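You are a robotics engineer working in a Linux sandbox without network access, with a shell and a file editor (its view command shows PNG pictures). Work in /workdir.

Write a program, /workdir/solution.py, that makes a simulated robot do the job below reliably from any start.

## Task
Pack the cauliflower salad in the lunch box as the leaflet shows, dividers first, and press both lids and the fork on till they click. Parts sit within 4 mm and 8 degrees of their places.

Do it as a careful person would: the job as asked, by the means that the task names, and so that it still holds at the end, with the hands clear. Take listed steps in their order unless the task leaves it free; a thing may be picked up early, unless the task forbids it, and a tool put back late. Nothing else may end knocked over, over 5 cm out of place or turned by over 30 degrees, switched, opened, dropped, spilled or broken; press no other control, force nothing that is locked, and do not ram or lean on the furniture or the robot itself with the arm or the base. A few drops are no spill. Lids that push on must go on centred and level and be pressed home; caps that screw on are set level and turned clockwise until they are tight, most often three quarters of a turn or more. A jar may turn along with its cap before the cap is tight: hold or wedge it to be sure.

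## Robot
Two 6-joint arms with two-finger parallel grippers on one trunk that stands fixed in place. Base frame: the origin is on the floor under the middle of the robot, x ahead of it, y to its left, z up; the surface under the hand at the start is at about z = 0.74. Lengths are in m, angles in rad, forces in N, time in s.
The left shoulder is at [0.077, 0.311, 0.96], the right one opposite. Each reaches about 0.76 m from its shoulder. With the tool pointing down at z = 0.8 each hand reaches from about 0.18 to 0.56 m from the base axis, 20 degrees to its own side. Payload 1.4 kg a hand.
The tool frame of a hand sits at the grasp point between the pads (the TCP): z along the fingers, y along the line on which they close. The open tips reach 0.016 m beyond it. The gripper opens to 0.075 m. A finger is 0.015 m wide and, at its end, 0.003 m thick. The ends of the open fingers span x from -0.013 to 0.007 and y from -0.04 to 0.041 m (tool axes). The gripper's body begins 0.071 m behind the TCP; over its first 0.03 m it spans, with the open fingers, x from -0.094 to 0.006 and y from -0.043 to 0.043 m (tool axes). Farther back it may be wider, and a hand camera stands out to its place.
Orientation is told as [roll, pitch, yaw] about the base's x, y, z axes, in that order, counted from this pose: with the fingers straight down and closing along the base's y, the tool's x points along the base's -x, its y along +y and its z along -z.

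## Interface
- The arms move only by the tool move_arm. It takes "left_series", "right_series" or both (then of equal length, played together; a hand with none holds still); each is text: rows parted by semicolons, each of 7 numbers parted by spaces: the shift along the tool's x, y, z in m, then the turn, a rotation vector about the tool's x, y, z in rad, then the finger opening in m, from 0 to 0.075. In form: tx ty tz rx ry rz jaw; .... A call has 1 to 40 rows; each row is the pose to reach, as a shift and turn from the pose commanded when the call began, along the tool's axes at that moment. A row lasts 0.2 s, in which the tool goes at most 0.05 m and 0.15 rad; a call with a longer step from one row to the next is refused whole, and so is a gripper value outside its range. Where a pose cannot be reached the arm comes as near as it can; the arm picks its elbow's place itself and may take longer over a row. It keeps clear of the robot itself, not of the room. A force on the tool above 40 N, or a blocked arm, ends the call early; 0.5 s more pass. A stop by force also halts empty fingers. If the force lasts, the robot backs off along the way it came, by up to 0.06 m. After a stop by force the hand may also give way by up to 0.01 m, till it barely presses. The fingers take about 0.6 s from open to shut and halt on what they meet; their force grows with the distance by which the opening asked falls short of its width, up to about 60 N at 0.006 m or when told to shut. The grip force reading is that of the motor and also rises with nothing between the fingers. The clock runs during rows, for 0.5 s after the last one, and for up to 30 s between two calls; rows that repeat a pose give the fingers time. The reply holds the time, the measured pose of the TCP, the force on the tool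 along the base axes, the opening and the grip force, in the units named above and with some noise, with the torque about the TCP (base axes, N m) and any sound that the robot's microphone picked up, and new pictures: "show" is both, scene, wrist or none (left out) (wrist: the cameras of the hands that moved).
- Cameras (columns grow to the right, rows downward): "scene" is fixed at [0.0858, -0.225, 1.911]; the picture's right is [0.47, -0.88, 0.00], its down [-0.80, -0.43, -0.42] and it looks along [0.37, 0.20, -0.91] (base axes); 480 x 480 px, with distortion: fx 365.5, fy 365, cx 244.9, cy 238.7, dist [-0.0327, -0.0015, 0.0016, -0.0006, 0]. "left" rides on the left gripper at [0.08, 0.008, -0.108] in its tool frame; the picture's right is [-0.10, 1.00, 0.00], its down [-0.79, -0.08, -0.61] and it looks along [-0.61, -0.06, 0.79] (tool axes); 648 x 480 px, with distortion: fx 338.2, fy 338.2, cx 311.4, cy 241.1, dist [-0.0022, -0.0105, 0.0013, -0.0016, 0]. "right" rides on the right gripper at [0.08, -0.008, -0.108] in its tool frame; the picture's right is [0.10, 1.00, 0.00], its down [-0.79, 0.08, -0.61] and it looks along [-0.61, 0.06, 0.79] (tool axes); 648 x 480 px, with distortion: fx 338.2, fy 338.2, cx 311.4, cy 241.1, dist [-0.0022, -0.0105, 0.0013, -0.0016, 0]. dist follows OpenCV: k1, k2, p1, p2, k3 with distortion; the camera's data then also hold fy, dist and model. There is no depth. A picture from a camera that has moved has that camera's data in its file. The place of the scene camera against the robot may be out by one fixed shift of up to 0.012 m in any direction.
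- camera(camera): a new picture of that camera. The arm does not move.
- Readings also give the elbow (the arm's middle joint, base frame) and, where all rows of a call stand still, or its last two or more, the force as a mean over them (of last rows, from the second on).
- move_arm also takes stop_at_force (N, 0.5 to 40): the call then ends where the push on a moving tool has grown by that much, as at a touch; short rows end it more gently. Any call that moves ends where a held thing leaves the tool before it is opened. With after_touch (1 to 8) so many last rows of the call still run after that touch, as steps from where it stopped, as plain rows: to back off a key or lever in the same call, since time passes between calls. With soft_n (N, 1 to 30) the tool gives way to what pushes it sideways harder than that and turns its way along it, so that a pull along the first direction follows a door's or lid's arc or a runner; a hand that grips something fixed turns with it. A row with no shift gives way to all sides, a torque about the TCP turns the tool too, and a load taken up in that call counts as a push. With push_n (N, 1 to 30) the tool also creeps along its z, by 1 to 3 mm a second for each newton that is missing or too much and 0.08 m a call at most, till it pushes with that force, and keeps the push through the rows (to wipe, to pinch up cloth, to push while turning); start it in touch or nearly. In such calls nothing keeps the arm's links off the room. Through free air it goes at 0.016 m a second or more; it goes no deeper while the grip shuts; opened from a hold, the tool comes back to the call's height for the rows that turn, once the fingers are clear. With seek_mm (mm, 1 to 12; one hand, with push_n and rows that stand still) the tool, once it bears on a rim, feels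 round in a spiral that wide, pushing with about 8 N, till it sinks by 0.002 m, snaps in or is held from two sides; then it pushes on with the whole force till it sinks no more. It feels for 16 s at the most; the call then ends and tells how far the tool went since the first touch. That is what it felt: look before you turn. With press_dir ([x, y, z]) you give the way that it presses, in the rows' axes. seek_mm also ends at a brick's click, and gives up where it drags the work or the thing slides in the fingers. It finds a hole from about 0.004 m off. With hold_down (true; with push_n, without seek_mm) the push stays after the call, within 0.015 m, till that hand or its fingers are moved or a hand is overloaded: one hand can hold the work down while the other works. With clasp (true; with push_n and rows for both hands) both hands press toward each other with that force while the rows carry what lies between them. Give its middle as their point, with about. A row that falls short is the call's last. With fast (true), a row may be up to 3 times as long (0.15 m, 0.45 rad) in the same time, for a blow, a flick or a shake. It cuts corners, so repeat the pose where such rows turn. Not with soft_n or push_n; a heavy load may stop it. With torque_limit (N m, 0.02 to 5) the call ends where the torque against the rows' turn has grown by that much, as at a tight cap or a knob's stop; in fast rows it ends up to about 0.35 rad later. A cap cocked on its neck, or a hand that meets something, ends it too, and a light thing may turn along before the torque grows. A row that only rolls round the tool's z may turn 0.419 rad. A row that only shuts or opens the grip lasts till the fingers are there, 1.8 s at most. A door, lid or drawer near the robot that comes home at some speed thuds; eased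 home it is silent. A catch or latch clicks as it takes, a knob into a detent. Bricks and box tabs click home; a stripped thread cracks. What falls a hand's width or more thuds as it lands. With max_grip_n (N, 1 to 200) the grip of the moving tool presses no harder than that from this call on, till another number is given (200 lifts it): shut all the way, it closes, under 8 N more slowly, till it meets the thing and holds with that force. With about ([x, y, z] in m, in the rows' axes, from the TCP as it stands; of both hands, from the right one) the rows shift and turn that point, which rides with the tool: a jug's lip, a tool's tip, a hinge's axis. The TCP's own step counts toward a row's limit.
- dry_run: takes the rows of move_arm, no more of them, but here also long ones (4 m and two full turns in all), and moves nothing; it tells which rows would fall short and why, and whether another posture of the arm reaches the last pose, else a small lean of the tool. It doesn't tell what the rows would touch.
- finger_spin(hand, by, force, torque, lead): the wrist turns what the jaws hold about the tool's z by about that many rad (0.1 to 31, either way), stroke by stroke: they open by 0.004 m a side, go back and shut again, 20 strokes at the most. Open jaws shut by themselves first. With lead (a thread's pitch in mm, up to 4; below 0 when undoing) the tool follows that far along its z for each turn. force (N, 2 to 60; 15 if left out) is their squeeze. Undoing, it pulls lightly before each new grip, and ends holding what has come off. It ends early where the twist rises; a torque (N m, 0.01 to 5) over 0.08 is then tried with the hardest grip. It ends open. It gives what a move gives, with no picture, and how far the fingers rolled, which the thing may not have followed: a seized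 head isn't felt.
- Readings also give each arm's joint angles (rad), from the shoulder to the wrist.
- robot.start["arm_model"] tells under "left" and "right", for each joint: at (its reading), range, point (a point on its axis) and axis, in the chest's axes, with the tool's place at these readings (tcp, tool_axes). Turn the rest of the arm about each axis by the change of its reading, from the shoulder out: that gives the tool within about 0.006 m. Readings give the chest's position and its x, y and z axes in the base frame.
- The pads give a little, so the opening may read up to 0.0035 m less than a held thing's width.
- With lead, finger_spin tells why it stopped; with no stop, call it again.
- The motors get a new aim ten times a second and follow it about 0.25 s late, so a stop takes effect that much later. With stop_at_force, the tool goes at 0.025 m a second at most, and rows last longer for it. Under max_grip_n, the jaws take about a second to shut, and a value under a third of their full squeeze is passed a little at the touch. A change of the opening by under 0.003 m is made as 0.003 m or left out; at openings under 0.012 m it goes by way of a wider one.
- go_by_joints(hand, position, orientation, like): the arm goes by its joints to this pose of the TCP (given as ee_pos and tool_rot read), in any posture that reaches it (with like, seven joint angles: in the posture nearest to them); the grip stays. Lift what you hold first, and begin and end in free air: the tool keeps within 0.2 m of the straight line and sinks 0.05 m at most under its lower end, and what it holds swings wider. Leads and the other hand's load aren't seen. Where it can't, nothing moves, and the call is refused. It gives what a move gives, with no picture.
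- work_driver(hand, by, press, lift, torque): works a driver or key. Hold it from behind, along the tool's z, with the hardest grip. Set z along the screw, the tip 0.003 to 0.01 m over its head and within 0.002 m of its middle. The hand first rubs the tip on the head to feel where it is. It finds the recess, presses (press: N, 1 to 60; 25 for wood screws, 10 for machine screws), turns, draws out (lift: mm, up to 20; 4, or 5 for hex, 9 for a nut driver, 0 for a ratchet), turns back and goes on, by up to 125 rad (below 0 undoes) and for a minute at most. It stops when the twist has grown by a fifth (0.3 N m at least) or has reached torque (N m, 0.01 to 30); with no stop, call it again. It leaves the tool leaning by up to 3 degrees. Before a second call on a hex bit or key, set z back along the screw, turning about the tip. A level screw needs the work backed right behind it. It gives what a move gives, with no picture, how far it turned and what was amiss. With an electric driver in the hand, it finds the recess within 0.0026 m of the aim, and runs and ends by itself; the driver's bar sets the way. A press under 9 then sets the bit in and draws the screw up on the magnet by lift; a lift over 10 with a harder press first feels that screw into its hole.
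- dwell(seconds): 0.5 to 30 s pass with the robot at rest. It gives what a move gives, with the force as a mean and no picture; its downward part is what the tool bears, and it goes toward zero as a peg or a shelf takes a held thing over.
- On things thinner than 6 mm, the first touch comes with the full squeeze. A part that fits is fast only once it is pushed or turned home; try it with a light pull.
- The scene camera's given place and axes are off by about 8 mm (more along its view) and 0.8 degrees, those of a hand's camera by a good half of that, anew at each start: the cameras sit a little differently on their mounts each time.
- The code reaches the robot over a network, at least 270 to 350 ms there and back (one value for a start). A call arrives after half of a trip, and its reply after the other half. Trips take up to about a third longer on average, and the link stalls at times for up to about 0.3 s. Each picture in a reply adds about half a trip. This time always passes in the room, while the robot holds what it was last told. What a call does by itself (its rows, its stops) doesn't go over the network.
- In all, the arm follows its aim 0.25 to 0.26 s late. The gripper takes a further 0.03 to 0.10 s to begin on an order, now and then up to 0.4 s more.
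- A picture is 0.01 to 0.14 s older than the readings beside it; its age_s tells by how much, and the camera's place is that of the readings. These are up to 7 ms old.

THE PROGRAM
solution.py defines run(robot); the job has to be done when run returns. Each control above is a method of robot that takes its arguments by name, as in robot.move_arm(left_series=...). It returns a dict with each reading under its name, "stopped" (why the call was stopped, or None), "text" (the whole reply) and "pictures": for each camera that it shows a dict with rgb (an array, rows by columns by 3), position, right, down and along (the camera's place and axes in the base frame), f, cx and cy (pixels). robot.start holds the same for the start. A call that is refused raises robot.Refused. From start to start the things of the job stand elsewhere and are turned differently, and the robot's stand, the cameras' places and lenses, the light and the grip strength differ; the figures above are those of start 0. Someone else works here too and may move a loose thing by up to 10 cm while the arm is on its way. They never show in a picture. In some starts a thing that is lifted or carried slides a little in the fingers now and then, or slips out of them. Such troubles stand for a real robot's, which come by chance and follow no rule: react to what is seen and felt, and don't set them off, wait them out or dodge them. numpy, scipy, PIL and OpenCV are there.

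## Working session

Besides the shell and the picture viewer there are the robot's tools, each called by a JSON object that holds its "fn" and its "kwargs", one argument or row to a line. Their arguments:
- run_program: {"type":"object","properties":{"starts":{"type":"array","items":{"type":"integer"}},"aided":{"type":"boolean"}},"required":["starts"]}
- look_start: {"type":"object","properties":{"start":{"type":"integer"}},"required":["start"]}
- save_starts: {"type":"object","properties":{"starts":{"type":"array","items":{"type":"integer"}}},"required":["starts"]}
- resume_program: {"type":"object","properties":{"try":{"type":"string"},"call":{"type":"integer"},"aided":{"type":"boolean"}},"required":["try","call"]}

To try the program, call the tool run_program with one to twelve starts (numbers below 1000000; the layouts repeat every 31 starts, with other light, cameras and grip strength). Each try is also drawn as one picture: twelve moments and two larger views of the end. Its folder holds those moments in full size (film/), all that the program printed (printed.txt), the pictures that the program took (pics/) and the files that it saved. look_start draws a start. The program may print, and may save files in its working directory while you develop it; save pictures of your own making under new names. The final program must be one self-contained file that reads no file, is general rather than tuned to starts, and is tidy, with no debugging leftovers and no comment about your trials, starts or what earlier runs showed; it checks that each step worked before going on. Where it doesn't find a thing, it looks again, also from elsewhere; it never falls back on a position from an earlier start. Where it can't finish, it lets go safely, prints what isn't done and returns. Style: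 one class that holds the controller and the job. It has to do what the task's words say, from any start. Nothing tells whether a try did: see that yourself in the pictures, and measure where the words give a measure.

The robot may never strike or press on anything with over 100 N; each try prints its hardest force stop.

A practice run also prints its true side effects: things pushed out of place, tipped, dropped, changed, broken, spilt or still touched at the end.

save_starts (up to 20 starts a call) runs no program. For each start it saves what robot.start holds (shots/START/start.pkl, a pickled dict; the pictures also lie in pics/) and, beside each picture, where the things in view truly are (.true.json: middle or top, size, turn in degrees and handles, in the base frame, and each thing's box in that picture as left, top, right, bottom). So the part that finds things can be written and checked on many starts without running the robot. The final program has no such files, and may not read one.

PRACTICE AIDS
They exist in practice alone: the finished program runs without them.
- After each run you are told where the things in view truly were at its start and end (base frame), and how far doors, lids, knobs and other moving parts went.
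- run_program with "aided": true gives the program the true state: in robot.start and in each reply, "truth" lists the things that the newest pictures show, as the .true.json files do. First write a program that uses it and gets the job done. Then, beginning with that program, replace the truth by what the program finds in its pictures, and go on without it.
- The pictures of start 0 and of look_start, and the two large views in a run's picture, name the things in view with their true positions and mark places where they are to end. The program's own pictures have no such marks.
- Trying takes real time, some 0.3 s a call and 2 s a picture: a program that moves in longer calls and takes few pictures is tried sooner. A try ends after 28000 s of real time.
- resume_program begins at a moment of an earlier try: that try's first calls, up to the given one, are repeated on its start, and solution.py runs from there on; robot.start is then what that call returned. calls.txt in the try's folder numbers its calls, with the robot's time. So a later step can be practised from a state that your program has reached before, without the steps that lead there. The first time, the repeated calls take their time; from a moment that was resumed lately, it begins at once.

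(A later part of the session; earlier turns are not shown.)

```bash
cd /workdir/dev && ls && cat mk.sh ed.py && wc -l src/*.py job.py
```

```text
__pycache__
a.png
b.png
ba0.02.pkl
ba1e-05.pkl
brief.sh
cal9.py
collect.py
data.py
devrun.py
e_.py
ed.py
harness.py
job.py
job_old.py
kin0.py
lagdata.py
layouts.json
leaf.py
leaf2.py
leaf3.py
leaf4.py
leafplane.pkl
lib.py
mk.sh
o1.txt
o2.txt
plot.py
poses0.pkl
poses1.pkl
rp.py
s1.py
s10.py
s11.py
s12.py
s13.py
s14.py
s15.py
s16.py
s17.py
s18.py
s19.py
s2.py
s20.py
s21.py
s22.py
s23.py
s24.py
s25.py
s26.py
s27.py
s28.py
s29.py
s3.py
s30.py
s31.py
s32.py
s33.py
s34.py
s35.py
s36.py
s37.py
s38.py
s39.py
s4.py
s40.py
s41.py
s42.py
s43.py
s44.py
s45.py
s46.py
s47.py
s48.py
s49.py
s5.py
s50.py
s51.py
s52.py
s53.py
s54.py
s55.py
s56.py
s57.py
s58.py
s59.py
s6.py
s60.py
s61.py
s62.py
s63.py
s64.py
s65.py
s66.py
s67.py
s68.py
s69.py
s7.py
s70.py
s71.py
s72.py
s73.py
s74.py
s75.py
s76.py
s77.py
s8.py
s80.py
s81.py
s82.py
s83.py
s84.py
s85.py
s86.py
s87.py
s87b.py
s88.py
s89.py
s9.py
s90.py
s91.py
s92.py
s93.py
s94.py
s95.py
s96.py
s97.py
s98.py
s99.py
scenes0.png
scenes1.png
sight.pkl
sol_job.py
src
src_bak10
src_bak11
src_bak9
t1.py
t2.py
t3.py
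t4.py
t5.py
t6.py
t7.py
t8.py
t9.py
vis.py
vw.py
#!/bin/bash
cd /workdir/dev; cat src/*.py > job.py
def sub(path,old,new,count=1):
    s=open(path).read();assert s.count(old)>=1,(path,old);open(path,'w').write(s.replace(old,new,count))
def between(path,a,b,new):
    s=open(path).read();i=s.index(a);j=s.index(b,i+1) if b else len(s);open(path,'w').write(s[:i]+new+s[j:])
A,B,C,D,E,F,G=['/workdir/dev/src/'+n+'.py' for n in('a_base','b_pics','c_things','d_ctrl','e_find','f_plan','g_job')]
   302 src/a_base.py
   294 src/b_pics.py
   194 src/c_things.py
   396 src/d_ctrl.py
   213 src/e_find.py
   322 src/f_plan.py
   146 src/g_job.py
  1867 job.py
  3734 total
```

```bash
cd /workdir/dev && cat src/g_job.py
```

```text
    # ------------------------------------------------------------------------------ the job

    def misplacement(self, thing, index):
        """How far a thing is from a place, as a share of the 4 mm and 8 degrees that are allowed.
        A divider is judged by its ends, which have to be between the ribs."""
        kind = thing.kind
        gap = inverse(self.seat(kind, index)) @ thing.pose
        turn = 0 if len(kind.turns) > 2 else np.abs((yaw_of(gap) - np.array(kind.turns) + np.pi) % (2 * np.pi) - np.pi).min()
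        x, y, z = apply(gap, UP[None] * kind.height / 2)[0]
        away = abs(y) + turn * PLATE_BODY.half[0] if kind is DIVIDER else np.hypot(x, y)
        return max(away / 0.004, (z - kind.height / 2) / 0.005, np.hypot(tilt_of(gap), turn) / np.radians(8))

    def next_move(self, kind):
        """The thing to be packed next and the number of its place. What lies amiss in the box comes
        first, and places at the walls come before those in the middle."""
        own = self.of_kind(kind)
        free = [i for i in range(len(kind.places)) if i not in [thing.place for thing in own]]
        loose = [thing for thing in own if thing.place is None]
        moves = [(thing, i) for thing in loose if self.in_box(middle_of(thing)) for i in free]
        if moves:
            return min(moves, key=lambda move: (kind.places[move[1]][0, 3] == 0,
                                                length(self.seat(kind, move[1])[:3, 3] - middle_of(move[0]))))
        return min(loose, key=lambda thing: thing.tries + length(middle_of(thing) - self.box[:3, 3])), free[0]

    def advance(self, thing, index):
        """Brings a thing one step nearer to its place: by a push if that is enough, else in the fingers."""
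        kind, boxed = thing.kind, self.in_box(middle_of(thing))
        amiss = self.misplacement(thing, index)
        if not kind.press and amiss < self.allowance(thing):
            thing.place, thing.fast = index, kind is DIVIDER
            return
        slides = kind.pushes is not None and boxed and tilt_of(thing.pose) < 0.06 and thing.tries < 8
        if slides and amiss < 4 and self.slide(thing, index, self.side_strokes):
            return
        leg = self.plan(thing, index)
        if leg:
            self.carry(thing, index, leg)
        elif not (slides and self.slide(thing, index, self.top_strokes)):
            thing.sure, thing.tries = False, thing.tries + 1
            if boxed:
                self.make_room(thing)

    def make_room(self, thing):
        """Takes a neighbour of a thing that the fingers cannot get at out of the box again."""
        others = [other for other in self.of_kind(thing.kind) if other is not thing and not other.fast and self.in_box(middle_of(other))]
        for other in sorted(others, key=lambda other: length(middle_of(other) - middle_of(thing))):
            leg = length(middle_of(other) - middle_of(thing)) < 0.08 and self.plan(other, None)
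            if leg:
                other.place = None
                self.carry(other, None, leg)
                return

    def carry(self, thing, index, leg):
        """Carries a thing along one leg, and checks how it has come to rest."""
        kind, boxed, self.clicked = thing.kind, self.in_box(middle_of(thing)), False
        meant = thing.pose @ leg.turn @ leg.hold
        picked = self.pick(thing, leg)
        thing.tries += bool(boxed or not picked)
        if not picked:
            self.shunned.append(meant)
            return
        arm = leg.arm
        if not (self.put(arm, leg.spot, index) or arm.held and self.put(arm, leg.spot, index)):
            thing.tries += 1
            if arm.held:
                self.let_go(arm)
        elif leg.spot is not None:
            thing.sure = self.confirm(thing, [self.look(arm)])
        elif kind.press:
            thing.place = index
            if not self.clicked and (kind is not FORK or self.inspect([thing])):
                self.press(thing)
            thing.fast = self.clicked
            if not thing.fast:
                thing.place, thing.sure = None, False
        else:
            view, thing.place = self.look(arm), index
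            if not (self.follow_box(view) and self.confirm(thing, [view]) and self.misplacement(thing, index) < 0.6):
                self.inspect([thing])
            thing.fast = kind is DIVIDER and thing.place is not None
        if thing.fast:
            thing.pose = self.seat(kind, index)

    @staticmethod
    def allowance(thing):
        """The misplacement that passes. It leaves room for errors of measurement, less after each try."""
        return min(0.72 + 0.08 * thing.tries, 1.05)

    def inspect(self, things):
        """Measures packed things from three sides; those that are amiss count as loose again."""
        views = self.look_around(np.mean([middle_of(thing) for thing in things], 0))
        for thing in things:
            thing.sure = self.confirm(thing, views, 0.03)
            if thing.sure and thing.kind is FLORET:     # from above, one that has fallen over looks much the same
                pose = self.examine(FLORET, thing.pose, views, self.screens(thing)).pose
                thing.pose = pose if tilt_of(pose) > 0.5 else thing.pose
            if not thing.sure or self.misplacement(thing, thing.place) > self.allowance(thing):
                thing.place = None
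        return all(thing.place is not None for thing in things)

    def pack(self, kind):
        for _ in range(6 * len(kind.places) + 8):
            own = self.of_kind(kind)
            doubtful = [thing for thing in self.things if not thing.sure and (thing.kind is kind or self.in_box(middle_of(thing)))]
            if self.missing(kind):
                self.survey()
                if self.missing(kind):
                    raise RuntimeError(f"a {kind.name} was not found")
            elif doubtful:
                self.study(doubtful[0])
            elif any(thing.place is None for thing in own):
                self.advance(*self.next_move(kind))
            elif not kind.free or self.inspect(own):
                return
        raise RuntimeError(f"a {kind.name} is not in its place")

    def prepare(self):
        self.locate_box()
        for arm in (self.right, self.left):
            self.calibrate(arm)
        self.sightings = []
        self.survey()

    def review(self):
        """Measures the loose food once more before the lid shuts it in, and repacks what has shifted."""
        for kind in (FLORET, CUCUMBER):
            for thing in self.of_kind(kind):
                thing.tries = max(thing.tries, 3)
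            self.pack(kind)

    def work(self):
        try:
            self.prepare()
            for kind in STEPS:
                if kind is BOX_LID:
                    self.review()
                self.pack(kind)
        except (RuntimeError, ValueError, self.robot.Refused) as trouble:
            print("Stopped:", trouble)
        for arm in self.arms:
            if arm.held:
                self.let_go(arm)
            self.park(arm)
        undone = [kind.name for kind in STEPS if sum(thing.place is not None for thing in self.of_kind(kind)) < len(kind.places)]
        print("Not done: " + ", ".join(undone) if undone else "The lunch box is packed and shut, with the fork on it.")
```

```bash
cd /workdir/dev && cat src/f_plan.py
```

```text
    # ------------------------------------------------------------------------------ planning

    def seat(self, kind, index):
        """The pose that a thing is to have in the end. The pot's lid goes where the pot stands."""
        pose = self.box @ kind.places[index]
        if kind is POT_LID:
            pose[:2, 3] = apply(self.of_kind(POT)[0].pose, POT.height * UP[None])[0, :2]
        return pose

    def appraise(self, arm, tools, jaw, blocks):
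        """What it costs to work at each tool pose with this opening; infinite where it cannot be done,
        and more where the work has failed before."""
        room = np.minimum(self.reach(arm, tools), self.reach(arm, raised(tools, HOVER)))
        cost, ok = np.full(room.shape, np.inf), room > 0
        free = np.concatenate([self.clearance(arm, batch, hand_points(jaw), blocks, 0.007)
                               for batch in np.array_split(tools[ok], 1 + ok.sum() // 1000)])
        slant = np.arccos(np.clip(-tools[ok][:, 2, 2], -1, 1))
        cost[ok] = (np.where(free > -0.001, ((0.007 - free) / 0.004) ** 2, np.inf) + ramp(room[ok], 0.2, 0)
                    + 1.5 * np.maximum(slant - 0.35, 0) + 4 * ramp(slant, 0.55, 0.95) * self.in_box(tools[ok][:, :3, 3]))
        for tool in self.shunned:
            alike = ramp((tools[..., :3, :3] * tool[:3, :3]).sum((-1, -2)), 2.4, 2.9)
            cost += alike * (length(tools[..., :3, 3] - tool[:3, 3]) < 0.015)
        return cost

    def cheapest(self, arm, thing, pose, grips, give=NO_SLACK, shove=NO_SLACK):
        """For each grip the least cost of having a thing at a pose, and the shove, turn and slack that give it."""
        turns = frame(about(2, np.array(thing.kind.turns)))
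        variants = (shove.poses[:, None, None] @ turns[:, None] @ give.poses).reshape(-1, 4, 4)
        extra = (shove.cost[:, None] + np.tile(give.cost, len(turns))).reshape(-1, 1)
        blocks = thickened(self.obstacles(thing), apply(pose, UP[None] * thing.kind.height / 2)[0])
        cost = self.appraise(arm, (pose @ variants)[:, None] @ grips, thing.kind.width + 0.004, blocks) + extra
        return cost.min(0), variants[cost.argmin(0)]

    def leeway(self, thing, index):
        """How the fingers may shove a thing that is hemmed in by the box toward its place."""
        way = unit((self.seat(thing.kind, index)[:3, 3] - middle_of(thing)) * (1, 1, 0)) @ thing.pose[:3, :3]
        shoves = np.array(thing.kind.shoves if self.in_box(middle_of(thing)) else [0.0])
        return Record(poses=frame(pos=np.outer(shoves, way)), cost=500 * shoves)

    def spots(self, thing, count=8):
        """Free and level places on the table for a thing, first those that both arms reach best."""
        low, high = self.board[:2, 3] + TABLE_LOW + 0.015, self.board[:2, 3] + TABLE_HIGH - 0.015
        yaws = np.arange(4) * np.pi / 2 if len(thing.kind.turns) <= 2 else [0]
        x, y, yaw = grid(np.arange(low[0], high[0], 0.02), np.arange(-0.4, 0.4, 0.02), yaws).T
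        poses = frame(about(2, yaw), np.c_[x, y, 0 * x + TABLE + 0.01])
        points = apply(poses, thing.kind.edges * (1, 1, 0))
        height, step = self.ground(points)
        blocks = [block for block in self.obstacles(thing) if block.half[2] > BOARD.half[2] or block.half[0] < 0.1]
        room = nearest(points, blocks + [solid(self.box, BOX_SIZE)], 0.05).min(1)
        usable = ((points[..., :2] > low) & (points[..., :2] < high)).all((1, 2)) & (room > 0.012)
        usable &= (np.ptp(height, axis=1) == 0) & (step.min(1) > 0.006)
        poses[:, 2, 3] = height[:, 0]
        rank = np.max([length(poses[:, :3, 3] - shoulder) for shoulder in SHOULDER.values()], 0) - 2 * room
        chosen = []
        for i in np.nonzero(usable)[0][np.argsort(rank[usable])]:
            if len(chosen) < count * len(yaws) and all(np.hypot(x[i] - x[j], y[i] - y[j]) > 0.05 or yaw[i] != yaw[j] for j in chosen):
                chosen.append(i)
        return poses[chosen]

    def plan(self, thing, index):
        """The cheapest first leg toward a place in the box: straight there, or to a spot on the table
        from which either hand takes the thing anew. With no place given, a leg to such a spot.
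        None if there is no way."""
        kind = thing.kind
        grips, own = kind.holds.poses, kind.holds.cost
        shove = NO_SLACK if index is None else self.leeway(thing, index)
        takes = [self.cheapest(arm, thing, thing.pose, grips, shove=shove) for arm in self.arms]
        leaves = [0 * own if index is None else self.cheapest(arm, thing, self.seat(kind, index), grips, kind.slacks[index])[0]
                  for arm in self.arms]

        def legs(spot, ends, rest):
            for arm, (take, turns), end in zip(self.arms, takes, ends):
                i = np.argmin(own + take + end)
                yield Record(arm=arm, hold=grips[i], turn=turns[i], spot=spot, cost=own[i] + take[i] + end[i] + rest)

        best = min(legs(None, leaves, np.inf if index is None else 0), key=lambda leg: leg.cost)
        least = RELAY + min((own + take).min() for take, _ in takes) + min((own + leave).min() for leave in leaves)
        for spot in self.spots(thing) if kind is not DIVIDER else ():
            if best.cost > least + 0.1:
                there = [self.cheapest(arm, thing, spot, grips, kind.table_slack)[0] for arm in self.arms]
                rest = RELAY + min((own + self.cheapest(arm, thing, spot, grips)[0] + leave).min()
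                                   for arm, leave in zip(self.arms, leaves))
                best = min(best, *legs(spot, there, rest), key=lambda leg: leg.cost)
        return best if np.isfinite(best.cost) else None

    def opening(self, thing, tool, width):
        """The opening that leaves the fingers as clear of the thing as of all that they open toward."""
        jaws, blocks = np.minimum(width + np.arange(0.004, 0.025, 0.001), OPEN), thickened(self.obstacles(thing), tool[:3, 3])
        points = apply(tool, np.array([hand_points(jaw) for jaw in jaws]))
        gaps = np.minimum(points[..., 2] - TABLE, nearest(points, blocks, 0.05))
        nearing = gaps < gaps[0] - 0.04 * (jaws - jaws[0])[:, None]
        return jaws[np.argmax(np.minimum((jaws - width) / 2, np.where(nearing, gaps, np.inf).min(1)))]

    # ------------------------------------------------------------------------------ taking and leaving

    def line_up(self, arm, goal, entry, lever):
        """Sinks to the entry height over a pose of the tool, a little aside if that is clearer of the
        rims on the way. Tells whether it got there."""
        asides = frame(pos=grid(*[np.linspace(-0.004, 0.004, 5)] * 2, [0]))
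        ways = asides[:, None] @ self.above(arm, goal, np.linspace(entry, max(entry, 0.04), 5))
        room = self.clearance(arm, ways, self.bulk(arm), thickened(self.obstacles(arm.held), goal[:3, 3]), 0.008)
        aside = asides[np.argmin(((0.008 - room) ** 2).sum(1) + 0.5 * length(asides[:, :3, 3]) ** 2)]
        for height in [height for height in (0.058, 0.035) if height > entry + 0.005] + [entry]:
            stage = aside @ self.above(arm, goal, height)
            self.creep(arm, stage, lever)
        if self.held_up(arm, stage) and self.creep(arm, stage, lever) and self.held_up(arm, stage):
            return False
        self.settle(arm, self.above(arm, goal, entry), lever)
        return True

    def lower(self, arm, goal, heights, lever):
        """Sinks through these heights over a pose unless it is held up. Tells how far above the pose the tool ends."""
        for stage in self.above(arm, goal, heights):
            self.creep(arm, stage, lever, free=False)
            if length(offset(self.tool(arm), stage)[:3]) > 0.0025:
                self.creep(arm, stage, lever, free=False)
            if self.tool(arm)[2, 3] > stage[2, 3] + 0.006:
                break
        return self.tool(arm)[2, 3] - goal[2, 3]

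    def pick(self, thing, leg):
        """Takes a thing up as planned. Tells whether it is in the hand."""
        arm, kind = leg.arm, thing.kind
        planned = thing.pose @ leg.turn @ leg.hold
        if not self.travel(arm, self.above(arm, planned, HOVER)):
            return False
        view = self.look(arm)
        if self.in_box(middle_of(thing)):
            self.follow_box(view)
        thing.sure = self.confirm(thing, [view])
        goal = thing.pose @ leg.turn @ leg.hold
        if not thing.sure or length(offset(goal, planned)[:3]) > 0.012 or self.reach(arm, goal) < -0.015:
            return False
        jaw = self.opening(thing, goal, kind.width)
        self.set_jaw(arm, jaw)
        down = self.line_up(arm, goal, 0.02, 0.04) and self.lower(arm, goal, (0.01, 0), 0.04) < 0.005
        if down:
            self.set_jaw(arm, 0, max_grip_n=kind.squeeze)
        if not down or abs(arm.width - kind.width) > 0.006:
            self.set_jaw(arm, jaw)
            self.rise(arm)
            thing.sure = False
            return False
        # The fingers centre the thing between them and turn it square to them.
        meant, thing.pose = inverse(leg.hold), thing.pose @ leg.turn
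        arm.held, arm.grip = thing, inverse(moved(meant, offset(inverse(self.tool(arm)) @ thing.pose, meant) * (1, 0, 1, 0, 1, 0)))
        if kind is DIVIDER and not self.in_box(middle_of(thing)):
            self.room = self.room + carried(thing.pose, [RACK])
        self.rise(arm)
        return arm.held is not None

    def check_grip(self, arm, view):
        """Corrects where the held thing sits in the fingers."""
        thing, tool = arm.held, self.tool(arm)
        found = self.match(thing.kind, tool @ inverse(arm.grip), [view], [0.003, 0.0007, 0.003, 0.005, 0.03, 0.005],
                           (20, 12, 6, 4), (), hand=tool)
        self.last_grip = found
        if found.score > 0.25:
            arm.grip = inverse(found.pose) @ tool
        thing.pose = tool @ inverse(arm.grip)

    def put(self, arm, spot, index):
        """Sets the held thing down on a spot, or else at its place. Tells whether it did."""
        thing, kind, doubt = arm.held, arm.held.kind, True
        for _ in range(4):
            target, give = (self.seat(kind, index), kind.slacks[index]) if spot is None else (spot, kind.table_slack)
            cost, (variant,) = self.cheapest(arm, thing, target, arm.grip[None], give)
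            planned = target @ variant @ arm.grip
            if not np.isfinite(cost[0]) or not self.travel(arm, raised(planned, HOVER)) or not arm.held:
                return False
            view = self.look(arm)
            self.check_grip(arm, view)
            if spot is None:
                if not self.follow_box(view) and doubt:
                    doubt = False
                    self.recover_box(self.other(arm))
                    if not arm.held:
                        return False
                    continue
                target = self.seat(kind, index)
            if length(offset(target @ variant @ arm.grip, planned) * (1, 1, 1, 0.1, 0.1, 0.1)) < 0.012:
                return self.set_down(arm, target, variant, index if spot is None else None)
        return False

    def aim_over(self, arm, index, variant, lever, recheck):
        """Lines the held thing up over its place by sight."""
        thing, kind = arm.held, arm.held.kind
        for _ in range(3):
            view = self.look(arm)
            if recheck:
                self.check_grip(arm, view)
            seen, wanted = self.follow_box(view), raised(self.seat(kind, index) @ variant, kind.descent[0])
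            miss = length((apply(thing.pose, kind.edges) - apply(wanted, kind.edges))[:, :2]).mean()
            if miss < 0.001 or not self.settle(arm, wanted @ arm.grip, lever) or not seen or not arm.held:
                break

    def set_down(self, arm, target, variant, index):
        """Lowers the held thing and lets it go. If it is held up over its place, it is lifted and offered anew."""
        thing, kind = arm.held, arm.held.kind
        lever = length(apply(inverse(arm.grip), kind.edges)).max()
        nudges = kind.nudges if index is not None else [(0, 0)]
        for tries, nudge in enumerate(nudges):
            pose = shift(*nudge, 0 if index is None else kind.rest) @ variant
            goal = target @ pose @ arm.grip
            if tries:
                self.creep(arm, raised(self.tool(arm), goal[2, 3] + kind.descent[0] + 0.003 - self.tool(arm)[2, 3]), lever, free=False)
            elif not self.line_up(arm, goal, kind.descent[0], lever):
                break
            if arm.held and index is not None:
                self.aim_over(arm, index, pose, lever, tries > 0 or kind is DIVIDER)
                target = self.seat(kind, index)
                goal = target @ pose @ arm.grip
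            short = self.lower(arm, goal, kind.descent[1:], lever) if arm.held else 1
            if index is not None and not self.clicked and short < 0.011 and (short > 0.003 or kind.free):
                self.settle(arm, goal, lever, free=False)
                short = self.tool(arm)[2, 3] - goal[2, 3]
            if not arm.held:
                break
            if short < (0.003 if kind.press and tries < len(nudges) - 1 else 0.005) or self.clicked:
                self.release(arm)
                thing.pose = target @ level(0, 0, 0, yaw_of(variant))
                return True
        self.shunned.append(goal)
        self.rise(arm, goal[2, 3] + HOVER - self.tool(arm)[2, 3])
        return False

    def release(self, arm):
        """Opens the fingers, wider if the thing is tilted and needs room to right itself, and lifts them."""
        thing, tool, arm.held = arm.held, self.tool(arm), None
        swing = 1.5 * thing.kind.height * abs(thing.pose[:2, 2] @ tool[:2, 1])
        self.set_jaw(arm, self.opening(thing, tool, max(arm.width + 0.001, thing.kind.width - 0.001) + swing))
        self.rise(arm)

    def set_aside(self, arm):
        """Leaves the held thing on a free spot of the table."""
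        thing = arm.held
        for spot in self.spots(thing, 20):
            if not arm.held or self.put(arm, spot, None):
                break
        thing.sure = False

    def let_go(self, arm):
        """Frees the hand: on a free spot if there is one, else on whatever is below it."""
        self.set_aside(arm)
        if arm.held:
            start = self.tool(arm)
            path = line(start, raised(start, TABLE - arm.held.pose[2, 3]), step=0.005)
            self.drive(arm, path[np.logical_and.accumulate(self.reach(arm, path) > -0.02)], stop_at_force=12)
        if arm.held:
            self.release(arm)

    def side_strokes(self, thing, index):
        """Paths on which the backs of the shut fingers push a thing toward its place, and their cost."""
        way, gap = thing.kind.pushes[:, :3, 1], (self.seat(thing.kind, index) - thing.pose)[:3, 3] * (1, 1, 0)
        along = way @ gap
        side, miss = np.sign(along), length(gap - along[:, None] * way)
        stops = np.array([-0.004 * side, 0.4 * along, along, -0.001 * side]) - side * (thing.kind.width / 2 + 0.005)
        return (frame(pos=thing.pose[:3, 3] + stops[..., None] * way) @ thing.kind.pushes,
                np.where(miss < 0.0025, 1000 * miss, np.inf))

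    def top_strokes(self, thing, _):
        """Paths on which a fingertip on top of a thing draws it away from the wall, and their cost."""
        way = 0.028 * self.box[:3, 0] * np.sign((self.box - thing.pose)[:3, 3] @ self.box[:3, 0])
        free = nearest((middle_of(thing) + way)[None], self.obstacles(thing), 0.02)[0] > 0.015
        return frame(pos=thing.pose[:3, 3] + np.array([[0 * way], [way]])) @ thing.kind.pushes, 0 if free else np.inf

    def slide(self, thing, index, strokes):
        """Slides a thing over the box's floor on the best of these strokes. Tells whether there was one."""
        paths, extra = strokes(thing, index)
        blocks = thickened(self.obstacles(thing), middle_of(thing))
        costs = [2 * self.appraise(arm, paths, 0, blocks).max(0) + extra for arm in self.arms]
        side, best = np.unravel_index(np.argmin(costs), np.shape(costs))
        arm = self.arms[side]
        if not np.isfinite(costs[side][best]) or not self.travel(arm, raised(paths[0, best], HOVER)):
            return False
        self.set_jaw(arm, 0)
        view = self.look(arm)
        if self.follow_box(view) and self.confirm(thing, [view]):
            start, *stops = strokes(thing, index)[0][:, best]
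            if self.line_up(arm, start, 0.02, 0.04) and self.lower(arm, start, (0.01, 0), 0.04) < 0.018:
                for stop in stops:
                    self.creep(arm, stop, 0.04, free=False)
                thing.pose = frame(pos=(self.tool(arm) - start)[:3, 3] * (1, 1, 0)) @ thing.pose
            self.rise(arm)
        thing.sure, thing.tries = False, thing.tries + 1
        return True

    def press(self, thing):
        """Presses on a thing with the fingertips, harder and harder, till it clicks."""
        jaw, point = thing.kind.press
        heading, lean = grid(ROUND if len(thing.kind.turns) > 2 else (0, np.pi), np.arange(-0.2, 0.7, 0.05)).T
        tips = np.c_[np.where(lean > 0, 0.007, -0.005), 0 * lean, 0.016 + 0 * lean]
        holds = frame(attitude(heading, lean), point) @ frame(pos=-tips)
        costs = []
        for arm in self.arms:
            tools = thing.pose @ holds
            room = np.minimum(self.reach(arm, tools), self.reach(arm, raised(tools, HOVER)))
            free = self.clearance(arm, tools, hand_points(jaw), self.obstacles(thing), 0.01)
            costs.append(np.where((room > 0.05) & (free > 0), ramp(room, 0.4, 0) + np.abs(lean - 0.1) - 50 * free, np.inf))
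        side, best = np.unravel_index(np.argmin(costs), np.shape(costs))
        arm = self.arms[side]
        if not np.isfinite(costs[side][best]) or not self.travel(arm, raised(thing.pose @ holds[best], HOVER)):
            return
        self.set_jaw(arm, jaw)
        view = self.look(arm)
        self.follow_box(view)
        if not self.confirm(thing, [view], 0.03) or self.misplacement(thing, thing.place) > 1.2:
            return
        goal = raised(level(*thing.pose[:3, 3], yaw_of(thing.pose)) @ holds[best], -0.002)
        self.line_up(arm, goal, 0.012, 0.03)
        self.lower(arm, goal, (0,), 0.03)
        tip = apply(forward(arm.side, arm.q), tips[best][None])[0]
        rest, per_newton = arm.aim, -jacobian(arm.side, arm.q, tip)[2] / JOINT_STIFFNESS
        for force in range(4, 40, 3):
            stopped = self.play(arm, [rest + force * per_newton] * 3, jaw)
            self.last_force = force
            if stopped or self.clicked or arm.force[2] > 33:
                break
        if not stopped:
            self.play(arm, [rest + force * per_newton / 2, rest, rest], jaw)
        self.rise(arm)
```

```bash
cd /workdir/dev && cat src/d_ctrl.py
```

```text
class Packer:
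    """Drives the two arms and does the job."""

    def __init__(self, robot):
        self.robot = robot
        self.arms = [self.new_arm(side, robot.start) for side in ("left", "right")]
        self.left, self.right = self.arms
        self.box = None
        self.board = None
        self.room = ROBOT_BODY
        self.things = []
        self.refuted = []
        self.shunned = []
        self.sightings = []
        self.clicked = False

    # ------------------------------------------------------------------------------ moving

    @staticmethod
    def new_arm(side, reply):
        q, picture = read_joints(side, reply), reply["pictures"][side]
        axes = Rotation.from_matrix(np.c_[picture["right"], picture["down"], picture["along"]]).as_matrix()
        return Record(side=side, q=q, aim=q.copy(), lag=FRICTION_LAG.copy(), jaw=OPEN, width=OPEN, force=np.zeros(3),
                      mount=inverse(forward(side, q)) @ frame(axes, picture["position"]),
                      errors=USUAL_ERRORS.copy(), tips=None, greys=[], parked=False, held=None, grip=None, slipped=False)

    def other(self, arm):
        return self.left if arm is self.right else self.right

    @staticmethod
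    def tool(arm):
        return true_tool(arm.side, arm.errors, arm.q)

    @staticmethod
    def joints(arm, tools):
        """The joint readings at which the tool truly has these poses."""
        q = backward(arm.side, inverse(stand_error(arm.side, arm.errors)) @ tools)
        return q - joint_errors(arm.errors, q - arm.errors[:6])

    def reach(self, arm, tools):
        """How far each pose keeps the joints from their limits; negative where it is out of reach."""
        q = self.joints(arm, tools)
        room = np.minimum(q + FRICTION_LAG[0] - JOINT_LOW, JOINT_HIGH - q - FRICTION_LAG[1])
        return np.nan_to_num(room.min(-1), nan=-1.0) - 0.02

    def play(self, arm, aims, jaws, **options):
        """Sends commanded joint angles as rows and takes in the reply. Tells why it stopped, if it did."""
        rows, last = [], arm.aim
        for aim, jaw in zip(aims, np.broadcast_to(jaws, len(aims))):
            step = offset(forward(arm.side, aim), forward(arm.side, last))
            count = int(max(length(step[:3]) / 0.045, length(step[3:]) / 0.135)) + 1
            rows += [(last + (aim - last) * k / count, jaw) for k in range(1, count + 1)]
            last = aim
        for first in range(0, len(rows), 40):
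            batch = rows[first:first + 40]
            steps = inverse(forward(arm.side, arm.aim)) @ forward(arm.side, np.array([aim for aim, _ in batch]))
            numbers = np.c_[offset(steps, np.eye(4)), [jaw for _, jaw in batch]]
            series = "; ".join(" ".join(f"{n:.6f}" for n in row) for row in numbers)
            reply = self.robot.move_arm(**{arm.side + "_series": series}, **options)
            arm.aim, arm.jaw = batch[-1]
            self.take_in(arm, reply)
            if reply["stopped"] or "out of reach" in reply["text"]:
                self.hold_still(arm)
                return reply["stopped"] or "out of reach"
        return None

    def hold_still(self, arm):
        """After a call that fell short, makes the arm's present pose, or one a little higher, the commanded one."""
        for back in (0, 0.02, 0.06):
            arm.aim = np.clip(arm.motor - (0, back, 0, 0, 0, 0), JOINT_LOW + 0.01 + back, JOINT_HIGH - 0.01 - back)
            pose = forward(arm.side, arm.aim)
            heading, lean, roll = angles_of(pose).tolist()
            try:
                self.robot.go_by_joints(hand=arm.side, position=pose[:3, 3].tolist(), orientation=[roll, -lean, heading])
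                break
            except self.robot.Refused:
                arm.aim = arm.motor
        self.take_in(arm, self.robot.dwell(seconds=0.5))

    def take_in(self, arm, reply):
        arm.motor = read_joints(arm.side, reply)
        arm.q = np.clip(arm.q, arm.motor - BACKLASH, arm.motor + BACKLASH)
        arm.width = reply[arm.side + "_gripper_width"]
        arm.force = np.array(reply.get(arm.side + "_mean force", reply[arm.side + "_ft_force"]))
        self.clicked |= any(row.startswith("heard") and ("click" in row or "snap" in row) for row in reply["text"].split("\n"))
        if arm.held:
            pose = arm.held.pose = self.tool(arm) @ inverse(arm.grip)
            if arm.width < 0.4 * arm.held.kind.width:
                arm.held.pose = level(*pose[:2, 3], min(pose[2, 3], TABLE + BOX_SIZE[2] * self.in_box(pose[:3, 3])), yaw_of(pose))
                arm.held.sure, arm.held, arm.slipped = False, None, True

    def follow(self, arm, goals, **options):
        """Moves through joint angles, leading each joint by the lag that its friction causes."""
        aims, anchor, way, run = [], arm.q, np.zeros(6), np.zeros(6)
        lead = np.clip(arm.aim - arm.q, *(0.8 * arm.lag))
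        for goal in goals:
            step = np.where(np.abs(goal - anchor) > 0.0006, goal - anchor, 0)
            run = np.where(step * way < 0, 0, run) + step
            way = np.where(step == 0, way, np.sign(step))
            wanted = np.where(way == 0, lead, np.where(way > 0, arm.lag[1], arm.lag[0]))
            if not aims and np.abs(wanted - lead).max() > 0.01:
                aims.append(anchor + 0.1 * lead + 0.9 * wanted)
            lead, anchor = wanted, anchor + step
            aims.append(anchor + lead)
        stopped = self.play(arm, aims + aims[-1:] * 2, arm.jaw, **options)
        if not stopped:
            arm.q = np.where(np.abs(run) > 0.015, arm.motor - way * BACKLASH, arm.q)
        return stopped

    def drive(self, arm, path, **options):
        return self.follow(arm, self.joints(arm, path), **options)

    def fine_step(self, arm, goal, lever):
        """The best change of the joints toward a pose. A joint sticks and slips in a very small
        step, so each one either stays or makes a fair step, and the others make up for it."""
        full = np.nan_to_num(self.joints(arm, goal) - arm.q) * (self.reach(arm, goal) > -0.1)
        rows = jacobian(arm.side, arm.q + full / 2) * np.array([1, 1, 0.6, lever, lever, lever])[:, None]
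        best, best_cost = np.zeros(6), length(rows @ full)
        for moving in grid(*[(0, 1)] * 6)[1:].astype(bool):
            step = np.zeros(6)
            step[moving] = np.linalg.lstsq(rows[:, moving], rows @ full, rcond=None)[0]
            scatter = np.where(np.abs(step) < 0.015, 0.003, 0.0015) * moving
            cost = np.hypot(length(rows @ (full - step)), np.linalg.norm(rows * scatter))
            if cost < best_cost and np.abs(step[moving]).min() > 0.004:
                best, best_cost = step, cost
        return best

    def creep(self, arm, goal, lever=0.07, free=True, **options):
        """A short, exact move at a steady pace; lever weighs turns against shifts. In free air it
        also learns the joints' lags. Tells whether anything was left to do; after a slip nothing is."""
        step = self.fine_step(arm, goal, lever)
        if arm.slipped or not step.any():
            return False
        count = int(np.abs(step).max() / 0.014) + 1
        stopped = self.follow(arm, arm.q + step * np.arange(1, count + 1)[:, None] / count, **options)
        if free and not stopped and not self.held_up(arm, goal):
            for joint in np.nonzero(step)[0]:
                way, gain = int(step[joint] > 0), 0.6 if abs(step[joint]) > 0.015 else 0.25
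                arm.lag[way, joint] += gain * np.clip(arm.aim[joint] - arm.q[joint] - arm.lag[way, joint], -0.01, 0.01)
            arm.lag = FRICTION_LAG * np.clip(arm.lag / FRICTION_LAG, 0.4, 2.0)
        return True

    def held_up(self, arm, goal):
        """Whether the tool has stayed higher above a pose than the joints' friction can explain."""
        return self.tool(arm)[2, 3] > goal[2, 3] + 0.009

    def settle(self, arm, goal, lever=0.07, free=True):
        """Creeps till the tool is as near to the pose as it gets. Tells whether it moved at all."""
        steps = 0
        while steps < 4 and self.creep(arm, goal, lever, free):
            steps += 1
        return steps > 0

    def set_jaw(self, arm, jaw, **options):
        self.play(arm, [arm.aim] * 3, np.clip(jaw, 0, OPEN), **options)

    # ------------------------------------------------------------------------------ keeping clear

    def solids(self, skip, shape):
        return [block for thing in self.things if thing is not skip for block in carried(thing.pose, getattr(thing.kind, shape))]

    def obstacles(self, skip=None):
        return self.room + (carried(self.box, BOX_WALLS + BOX_RIBS) if self.box is not None else []) + self.solids(skip, "bodies")

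    def screens(self, skip=None):
        return self.room + carried(self.box, BOX_WALLS + BOX_RIBS + BOX_SOCKETS) + self.solids(skip, "screens")

    @staticmethod
    def clearance(arm, tools, points, blocks, most=0.05):
        """For each tool pose the least distance of the wrist and of these points of the hand from
        the table and the solids. What is far from the fingers is less surely placed."""
        motor = wrist_motor(arm.side, tools)
        world = np.concatenate([apply(tools, points), motor], -2)
        doubt = np.r_[0.004 * ramp(-points[:, 2], 0.03, 0.06), np.full(motor.shape[-2], 0.007)]
        least = np.minimum(world[..., 2] - TABLE, nearest(world, blocks, most + 0.007))
        return np.minimum((least - doubt).min(-1), most)

    @staticmethod
    def bulk(arm):
        """Points on the hand and its load, in the tool frame."""
        points = hand_points(max(arm.width, 0.02))
        return np.vstack([points, apply(inverse(arm.grip), arm.held.kind.edges)]) if arm.held else points

    def route(self, arm, goal, margin):
        """Tool poses to the goal that keep the hand and its load clear, by way of two corners if need be."""
        start, points, blocks = self.tool(arm), self.bulk(arm), self.obstacles(arm.held)
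        ends = np.array([start, goal])
        spare = self.clearance(arm, ends, points, blocks) - 0.002
        step, turn = (0.02, 0.07) if arm.held else (0.03, 0.09)
        detours = [[]]
        for back, rise in sorted(grid([0, 0.04, 0.08, 0.13, 0.2], [0, 0.03, 0.07]), key=length)[1:]:
            top, front = max(start[2, 3], goal[2, 3]) + rise, max(start[0, 3], goal[0, 3]) - back
            corners = [frame(end[:3, :3], (min(end[0, 3], front), end[1, 3], top)) for end in (start, goal)]
            detours += [corners, corners[:1], corners[1:]]
        best, best_room = None, -np.inf
        for corners in detours:
            stops = [start] + corners + [goal]
            path = np.vstack([line(a, b, step, turn) for a, b in zip(stops, stops[1:])])
            if self.reach(arm, path).min() < -0.015 or np.abs(np.diff(self.joints(arm, path), axis=0)).max(initial=0) > 0.35:
                continue
            room = self.clearance(arm, path, points, blocks, margin + 0.005)
            need = np.minimum(margin, (spare + 0.15 * length(path[:, None, :3, 3] - ends[:, :3, 3])).min(1))
            if (room >= need).all():
                return path
            if (room >= np.minimum(need, need / 2)).all() and (room - need).min() > best_room:
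                best, best_room = path, (room - need).min()
        return best

    def travel(self, arm, goal, margin=0.015):
        """Goes to a pose through free air, by way of the arm's own side if need be, and with the other
        arm out of the way. Tells whether it got there."""
        self.park(self.other(arm))
        path = self.route(arm, goal, margin)
        if path is None and not arm.parked:
            self.park(arm)
            path = self.route(arm, goal, margin)
        arm.parked = arm.slipped = False
        return path is not None and not self.drive(arm, path)

    def park(self, arm):
        """Takes the arm back to its side; a load stays level."""
        sign = 1 if arm is self.left else -1
        for _ in range(3):
            if not arm.parked:
                lean, roll = angles_of(self.tool(arm))[1:] if arm.held else (0.25, 0.0)
                path = self.route(arm, frame(attitude(sign * 0.5, lean, roll), (0.31, sign * 0.46, 0.98)), 0.03)
                if path is None:
                    self.rise(arm, 0.03)
                else:
                    arm.parked = not self.drive(arm, path)

    @staticmethod
    def above(arm, tool, height):
        """Poses at these heights over a pose of the tool. Empty fingers first slide in their own plane,
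        past what is between them."""
        across = tool[:3, 1]
        slant = np.zeros(3) if arm.held else across * (1, 1, 0) * across[2] / (across[2] ** 2 - 1)
        return frame(pos=np.multiply.outer(height, UP) + np.multiply.outer(np.minimum(height, 0.025), slant)) @ tool

    def rise(self, arm, height=HOVER):
        start = self.tool(arm)
        path = self.above(arm, start, line(start, raised(start, height), step=0.008)[:, 2, 3] - start[2, 3])
        path = path[np.logical_and.accumulate(self.reach(arm, path) > -0.02)]
        return len(path) > 0 and not self.drive(arm, path)

    # ------------------------------------------------------------------------------ looking

    def look(self, arm):
        """A picture from the arm's camera, with its colours balanced on the gripper's grey."""
        picture = self.robot.camera(camera=arm.side)["pictures"][arm.side]
        view = Record(arm=arm, q=arm.q, pose=self.camera_pose(arm, arm.errors, arm.q), colours={},
                      image=picture["rgb"].astype(np.float32), centre=np.array([picture["cx"], picture["cy"]]),
                      focal=np.array([picture["f"], picture.get("fy", picture["f"])]),
                      dist=np.array(picture.get("dist", np.zeros(5))))
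        gripper = gripper_mask(view, true_mount(arm.mount, arm.errors), arm.width)
        view.gripper = np.float32(cv2.dilate(gripper, disc(10 if arm.tips is None else 2)))
        if len(arm.greys) < 20:
            arm.greys.append(grey_of(view.image[cv2.erode(gripper, disc(20)) > 0]))
        gain = GRIPPER_GREY / np.mean(arm.greys, 0)
        view.ceiling = 255 * gain.min()
        view.image = np.float32(np.minimum(view.image * gain, view.ceiling))
        return view

    @staticmethod
    def camera_pose(arm, errors, q):
        return true_tool(arm.side, errors, q) @ true_mount(arm.mount, errors)

    def viewpoints(self, arm, target, ranges, margin, rolls=(0.0,), depression=0.33):
        """Free tool poses from which the target shows in the part of the picture that the gripper leaves free."""
        bearing = np.arctan2(*(target - SHOULDER[arm.side])[1::-1])
        heading, lean, roll, far = grid(bearing + np.arange(-1.2, 1.21, 0.2), np.arange(-0.15, 0.8, 0.15), rolls, ranges).T
        mount = true_mount(arm.mount, arm.errors)
        aim = mount[:3, 3] + far[:, None] * (mount[:3, :3] @ unit(np.array([0, -depression, 1])))
        rot = attitude(heading, lean, roll)
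        tools = frame(rot, target - np.einsum("nij,nj->ni", rot, aim))
        tools = tools[self.reach(arm, tools) > 0.03]
        return tools[self.clearance(arm, tools, hand_points(OPEN), self.obstacles(), margin + 0.01) > margin]

    def look_at(self, arm, target, far, lean, turn, margin=0.02):
        """Takes a picture of a place from about that far, with about that lean and turn of the hand."""
        tools = self.viewpoints(arm, target, far * np.array([1, 1.15, 1.35]), margin)
        heading = turn + 0.7 * np.arctan2(*(target - SHOULDER[arm.side])[1::-1])
        cost = [length((angles_of(tool)[:2] - (heading, lean)) * (0.5, 1))
                + 4 * abs(length((tool @ arm.mount)[:3, 3] - target) - far) for tool in tools]
        for index in np.argsort(cost)[:6]:
            if self.travel(arm, tools[index], margin):
                return self.look(arm)
        return None

    # ------------------------------------------------------------------------------ calibration

    def find_box(self, view):
        """The box by this view alone. At first sight its rings have to show which way round it stands."""
        best = None
        for guess in box_guesses(view):
            for turn in (0, np.pi) if self.box is None else (np.pi * (self.box[0, 0] < 0),):
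                found = self.fit_box(view, guess @ level(0, 0, 0, turn))
                rings = fit([view], found.pose, BOX_RINGS, [1e-4] * 6, (3,))
                if found.seen > 0.4 and found.share > (best.share if best else 0.75):
                    best = found if self.box is not None or rings.share > 0.7 and rings.visible > 12 else best
            if best and best.share > 0.87:
                break
        return best

    @staticmethod
    def fit_box(view, guess):
        spread = [0.02] * 3 + [0.07] * 3
        rough = fit([view], guess, [BOX_SHELL], spread, (60, 40, 25, 12, 6)).pose
        return fit([view], rough, [BOX_SHELL] + BOX_RINGS, spread, (5, 3, 3))

    def add_sighting(self, view, found):
        """Keeps where a camera saw the box, weighted by the fit and by the play of the joints. One
        that disagrees with the others shows that the box was moved, or else is thrown away."""
        play = jacobian(view.arm.side, view.q, found.pose[:3, 3]) * 0.0014
        weight = np.linalg.cholesky(np.linalg.inv(2 * np.linalg.inv(found.information) + play @ play.T)).T
        stay = self.sightings[-1].stay if self.sightings else 0
        sighting = Record(view=view, box=inverse(view.pose) @ found.pose, weight=weight, stay=stay, guess=found.pose)
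        before = [arm.errors for arm in self.arms], self.box
        self.sightings.append(sighting)
        for _ in self.sightings[-2:]:
            if self.solve_errors() < 6:
                return True
            (self.left.errors, self.right.errors), self.box = before
            sighting.stay += 1
        self.sightings.pop()
        return False

    def solve_errors(self):
        """Finds the arms' errors that agree with all sightings of the box, which may have been moved
        between stays, and with the fingertips' places in the pictures. Tells the last misfit."""
        size = len(USUAL_ERRORS)
        firsts = {sighting.stay: sighting.guess for sighting in self.sightings}

        def misfits(x):
            out, stays = [], x[2 * size:].reshape(-1, 3)
            boxes = frame(about(2, stays[:, 2]), np.c_[stays[:, :2], np.full(len(stays), TABLE)])
            for arm, errors in zip(self.arms, x[:2 * size].reshape(2, -1)):
                own = [s for s in self.sightings if s.view.arm is arm]
                out.append((errors - USUAL_ERRORS) / ERROR_SPREAD)
                if own:
                    seen = self.camera_pose(arm, errors, np.array([s.view.q for s in own])) @ np.array([s.box for s in own])
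                    gaps = offset(seen, boxes[[s.stay for s in own]])
                    for sighting, gap in zip(own, gaps):
                        sighting.misfit = sighting.weight @ gap
                        out.append(sighting.misfit)
                if arm.tips is not None:
                    tips = (FINGERTIP + (0, OPEN / 2, 0)) * np.array([[1, -1, 1], [1, 1, 1]])
                    pixels = lens(own[0].view, apply(inverse(true_mount(arm.mount, errors)), tips))
                    out.append((pixels - arm.tips).ravel() / 0.4)
            return np.concatenate(out)

        start = np.r_[self.left.errors, self.right.errors, np.ravel([(*p[:2, 3], yaw_of(p)) for p in firsts.values()])]
        result = least_squares(misfits, start, loss="soft_l1", f_scale=3, x_scale=0.01, ftol=1e-4, max_nfev=25)
        self.left.errors, self.right.errors = result.x[:2 * size].reshape(2, -1)
        self.box = level(*result.x[-3:-1], TABLE, result.x[-1])
        for sighting in self.sightings:
            sighting.view.pose = self.camera_pose(sighting.view.arm, sighting.view.arm.errors, sighting.view.q)
        return np.abs(self.sightings[-1].misfit).max()

    def calibrate(self, arm, count=12):
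        """Looks at the box from postures that differ as much as they can."""
        visited, views = [], []
        for _ in range(count + 6):
            margin = 0.06 if len(views) < 2 else 0.03
            tools = self.viewpoints(arm, self.box[:3, 3] + 0.025 * UP, (0.23, 0.27, 0.32), margin, (-0.45, -0.2, 0, 0.2, 0.45))
            q = self.joints(arm, tools)
            spread = length(q[:, None] - np.array(visited)).min(1) if views else -length(q - np.median(q, 0))
            if visited and not views:
                spread[length(q[:, None] - np.array(visited)).min(1) < 0.3] = -np.inf
            visited.append(q[spread.argmax()])
            if not self.travel(arm, tools[spread.argmax()], margin):
                continue
            view = self.look(arm)
            found = self.fit_box(view, self.box)
            if found.share < 0.75 or found.seen < 0.4:
                found = self.find_box(view)
            if found and self.add_sighting(view, found):
                views.append(view)
            if len(views) == count:
                break
        arm.tips = fingertip_pixels(views)
        self.solve_errors()

    def locate_box(self):
        """First sight of the box, and a cautious guess at the leaflet behind it."""
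        for y, lean in grid((-0.06, 0.06, -0.2), (0.3, 0.5, 0.12)):
            self.travel(self.right, frame(attitude(0.2, lean), (0.37, y, 1.0)))
            view = self.look(self.right)
            found = self.find_box(view)
            if found and self.add_sighting(view, found):
                (x, y), self.sightings = self.box[:2, 3], []
                self.room = ROBOT_BODY + [solid(frame(about(1, 0.15), (x + 0.15, y, TABLE)), (0.1, 2.0, 0.6)),
                                          solid(shift(x, y, TABLE), (1.0, 2.0, 0.05))]
                return
        raise RuntimeError("the lunch box was not found")
```

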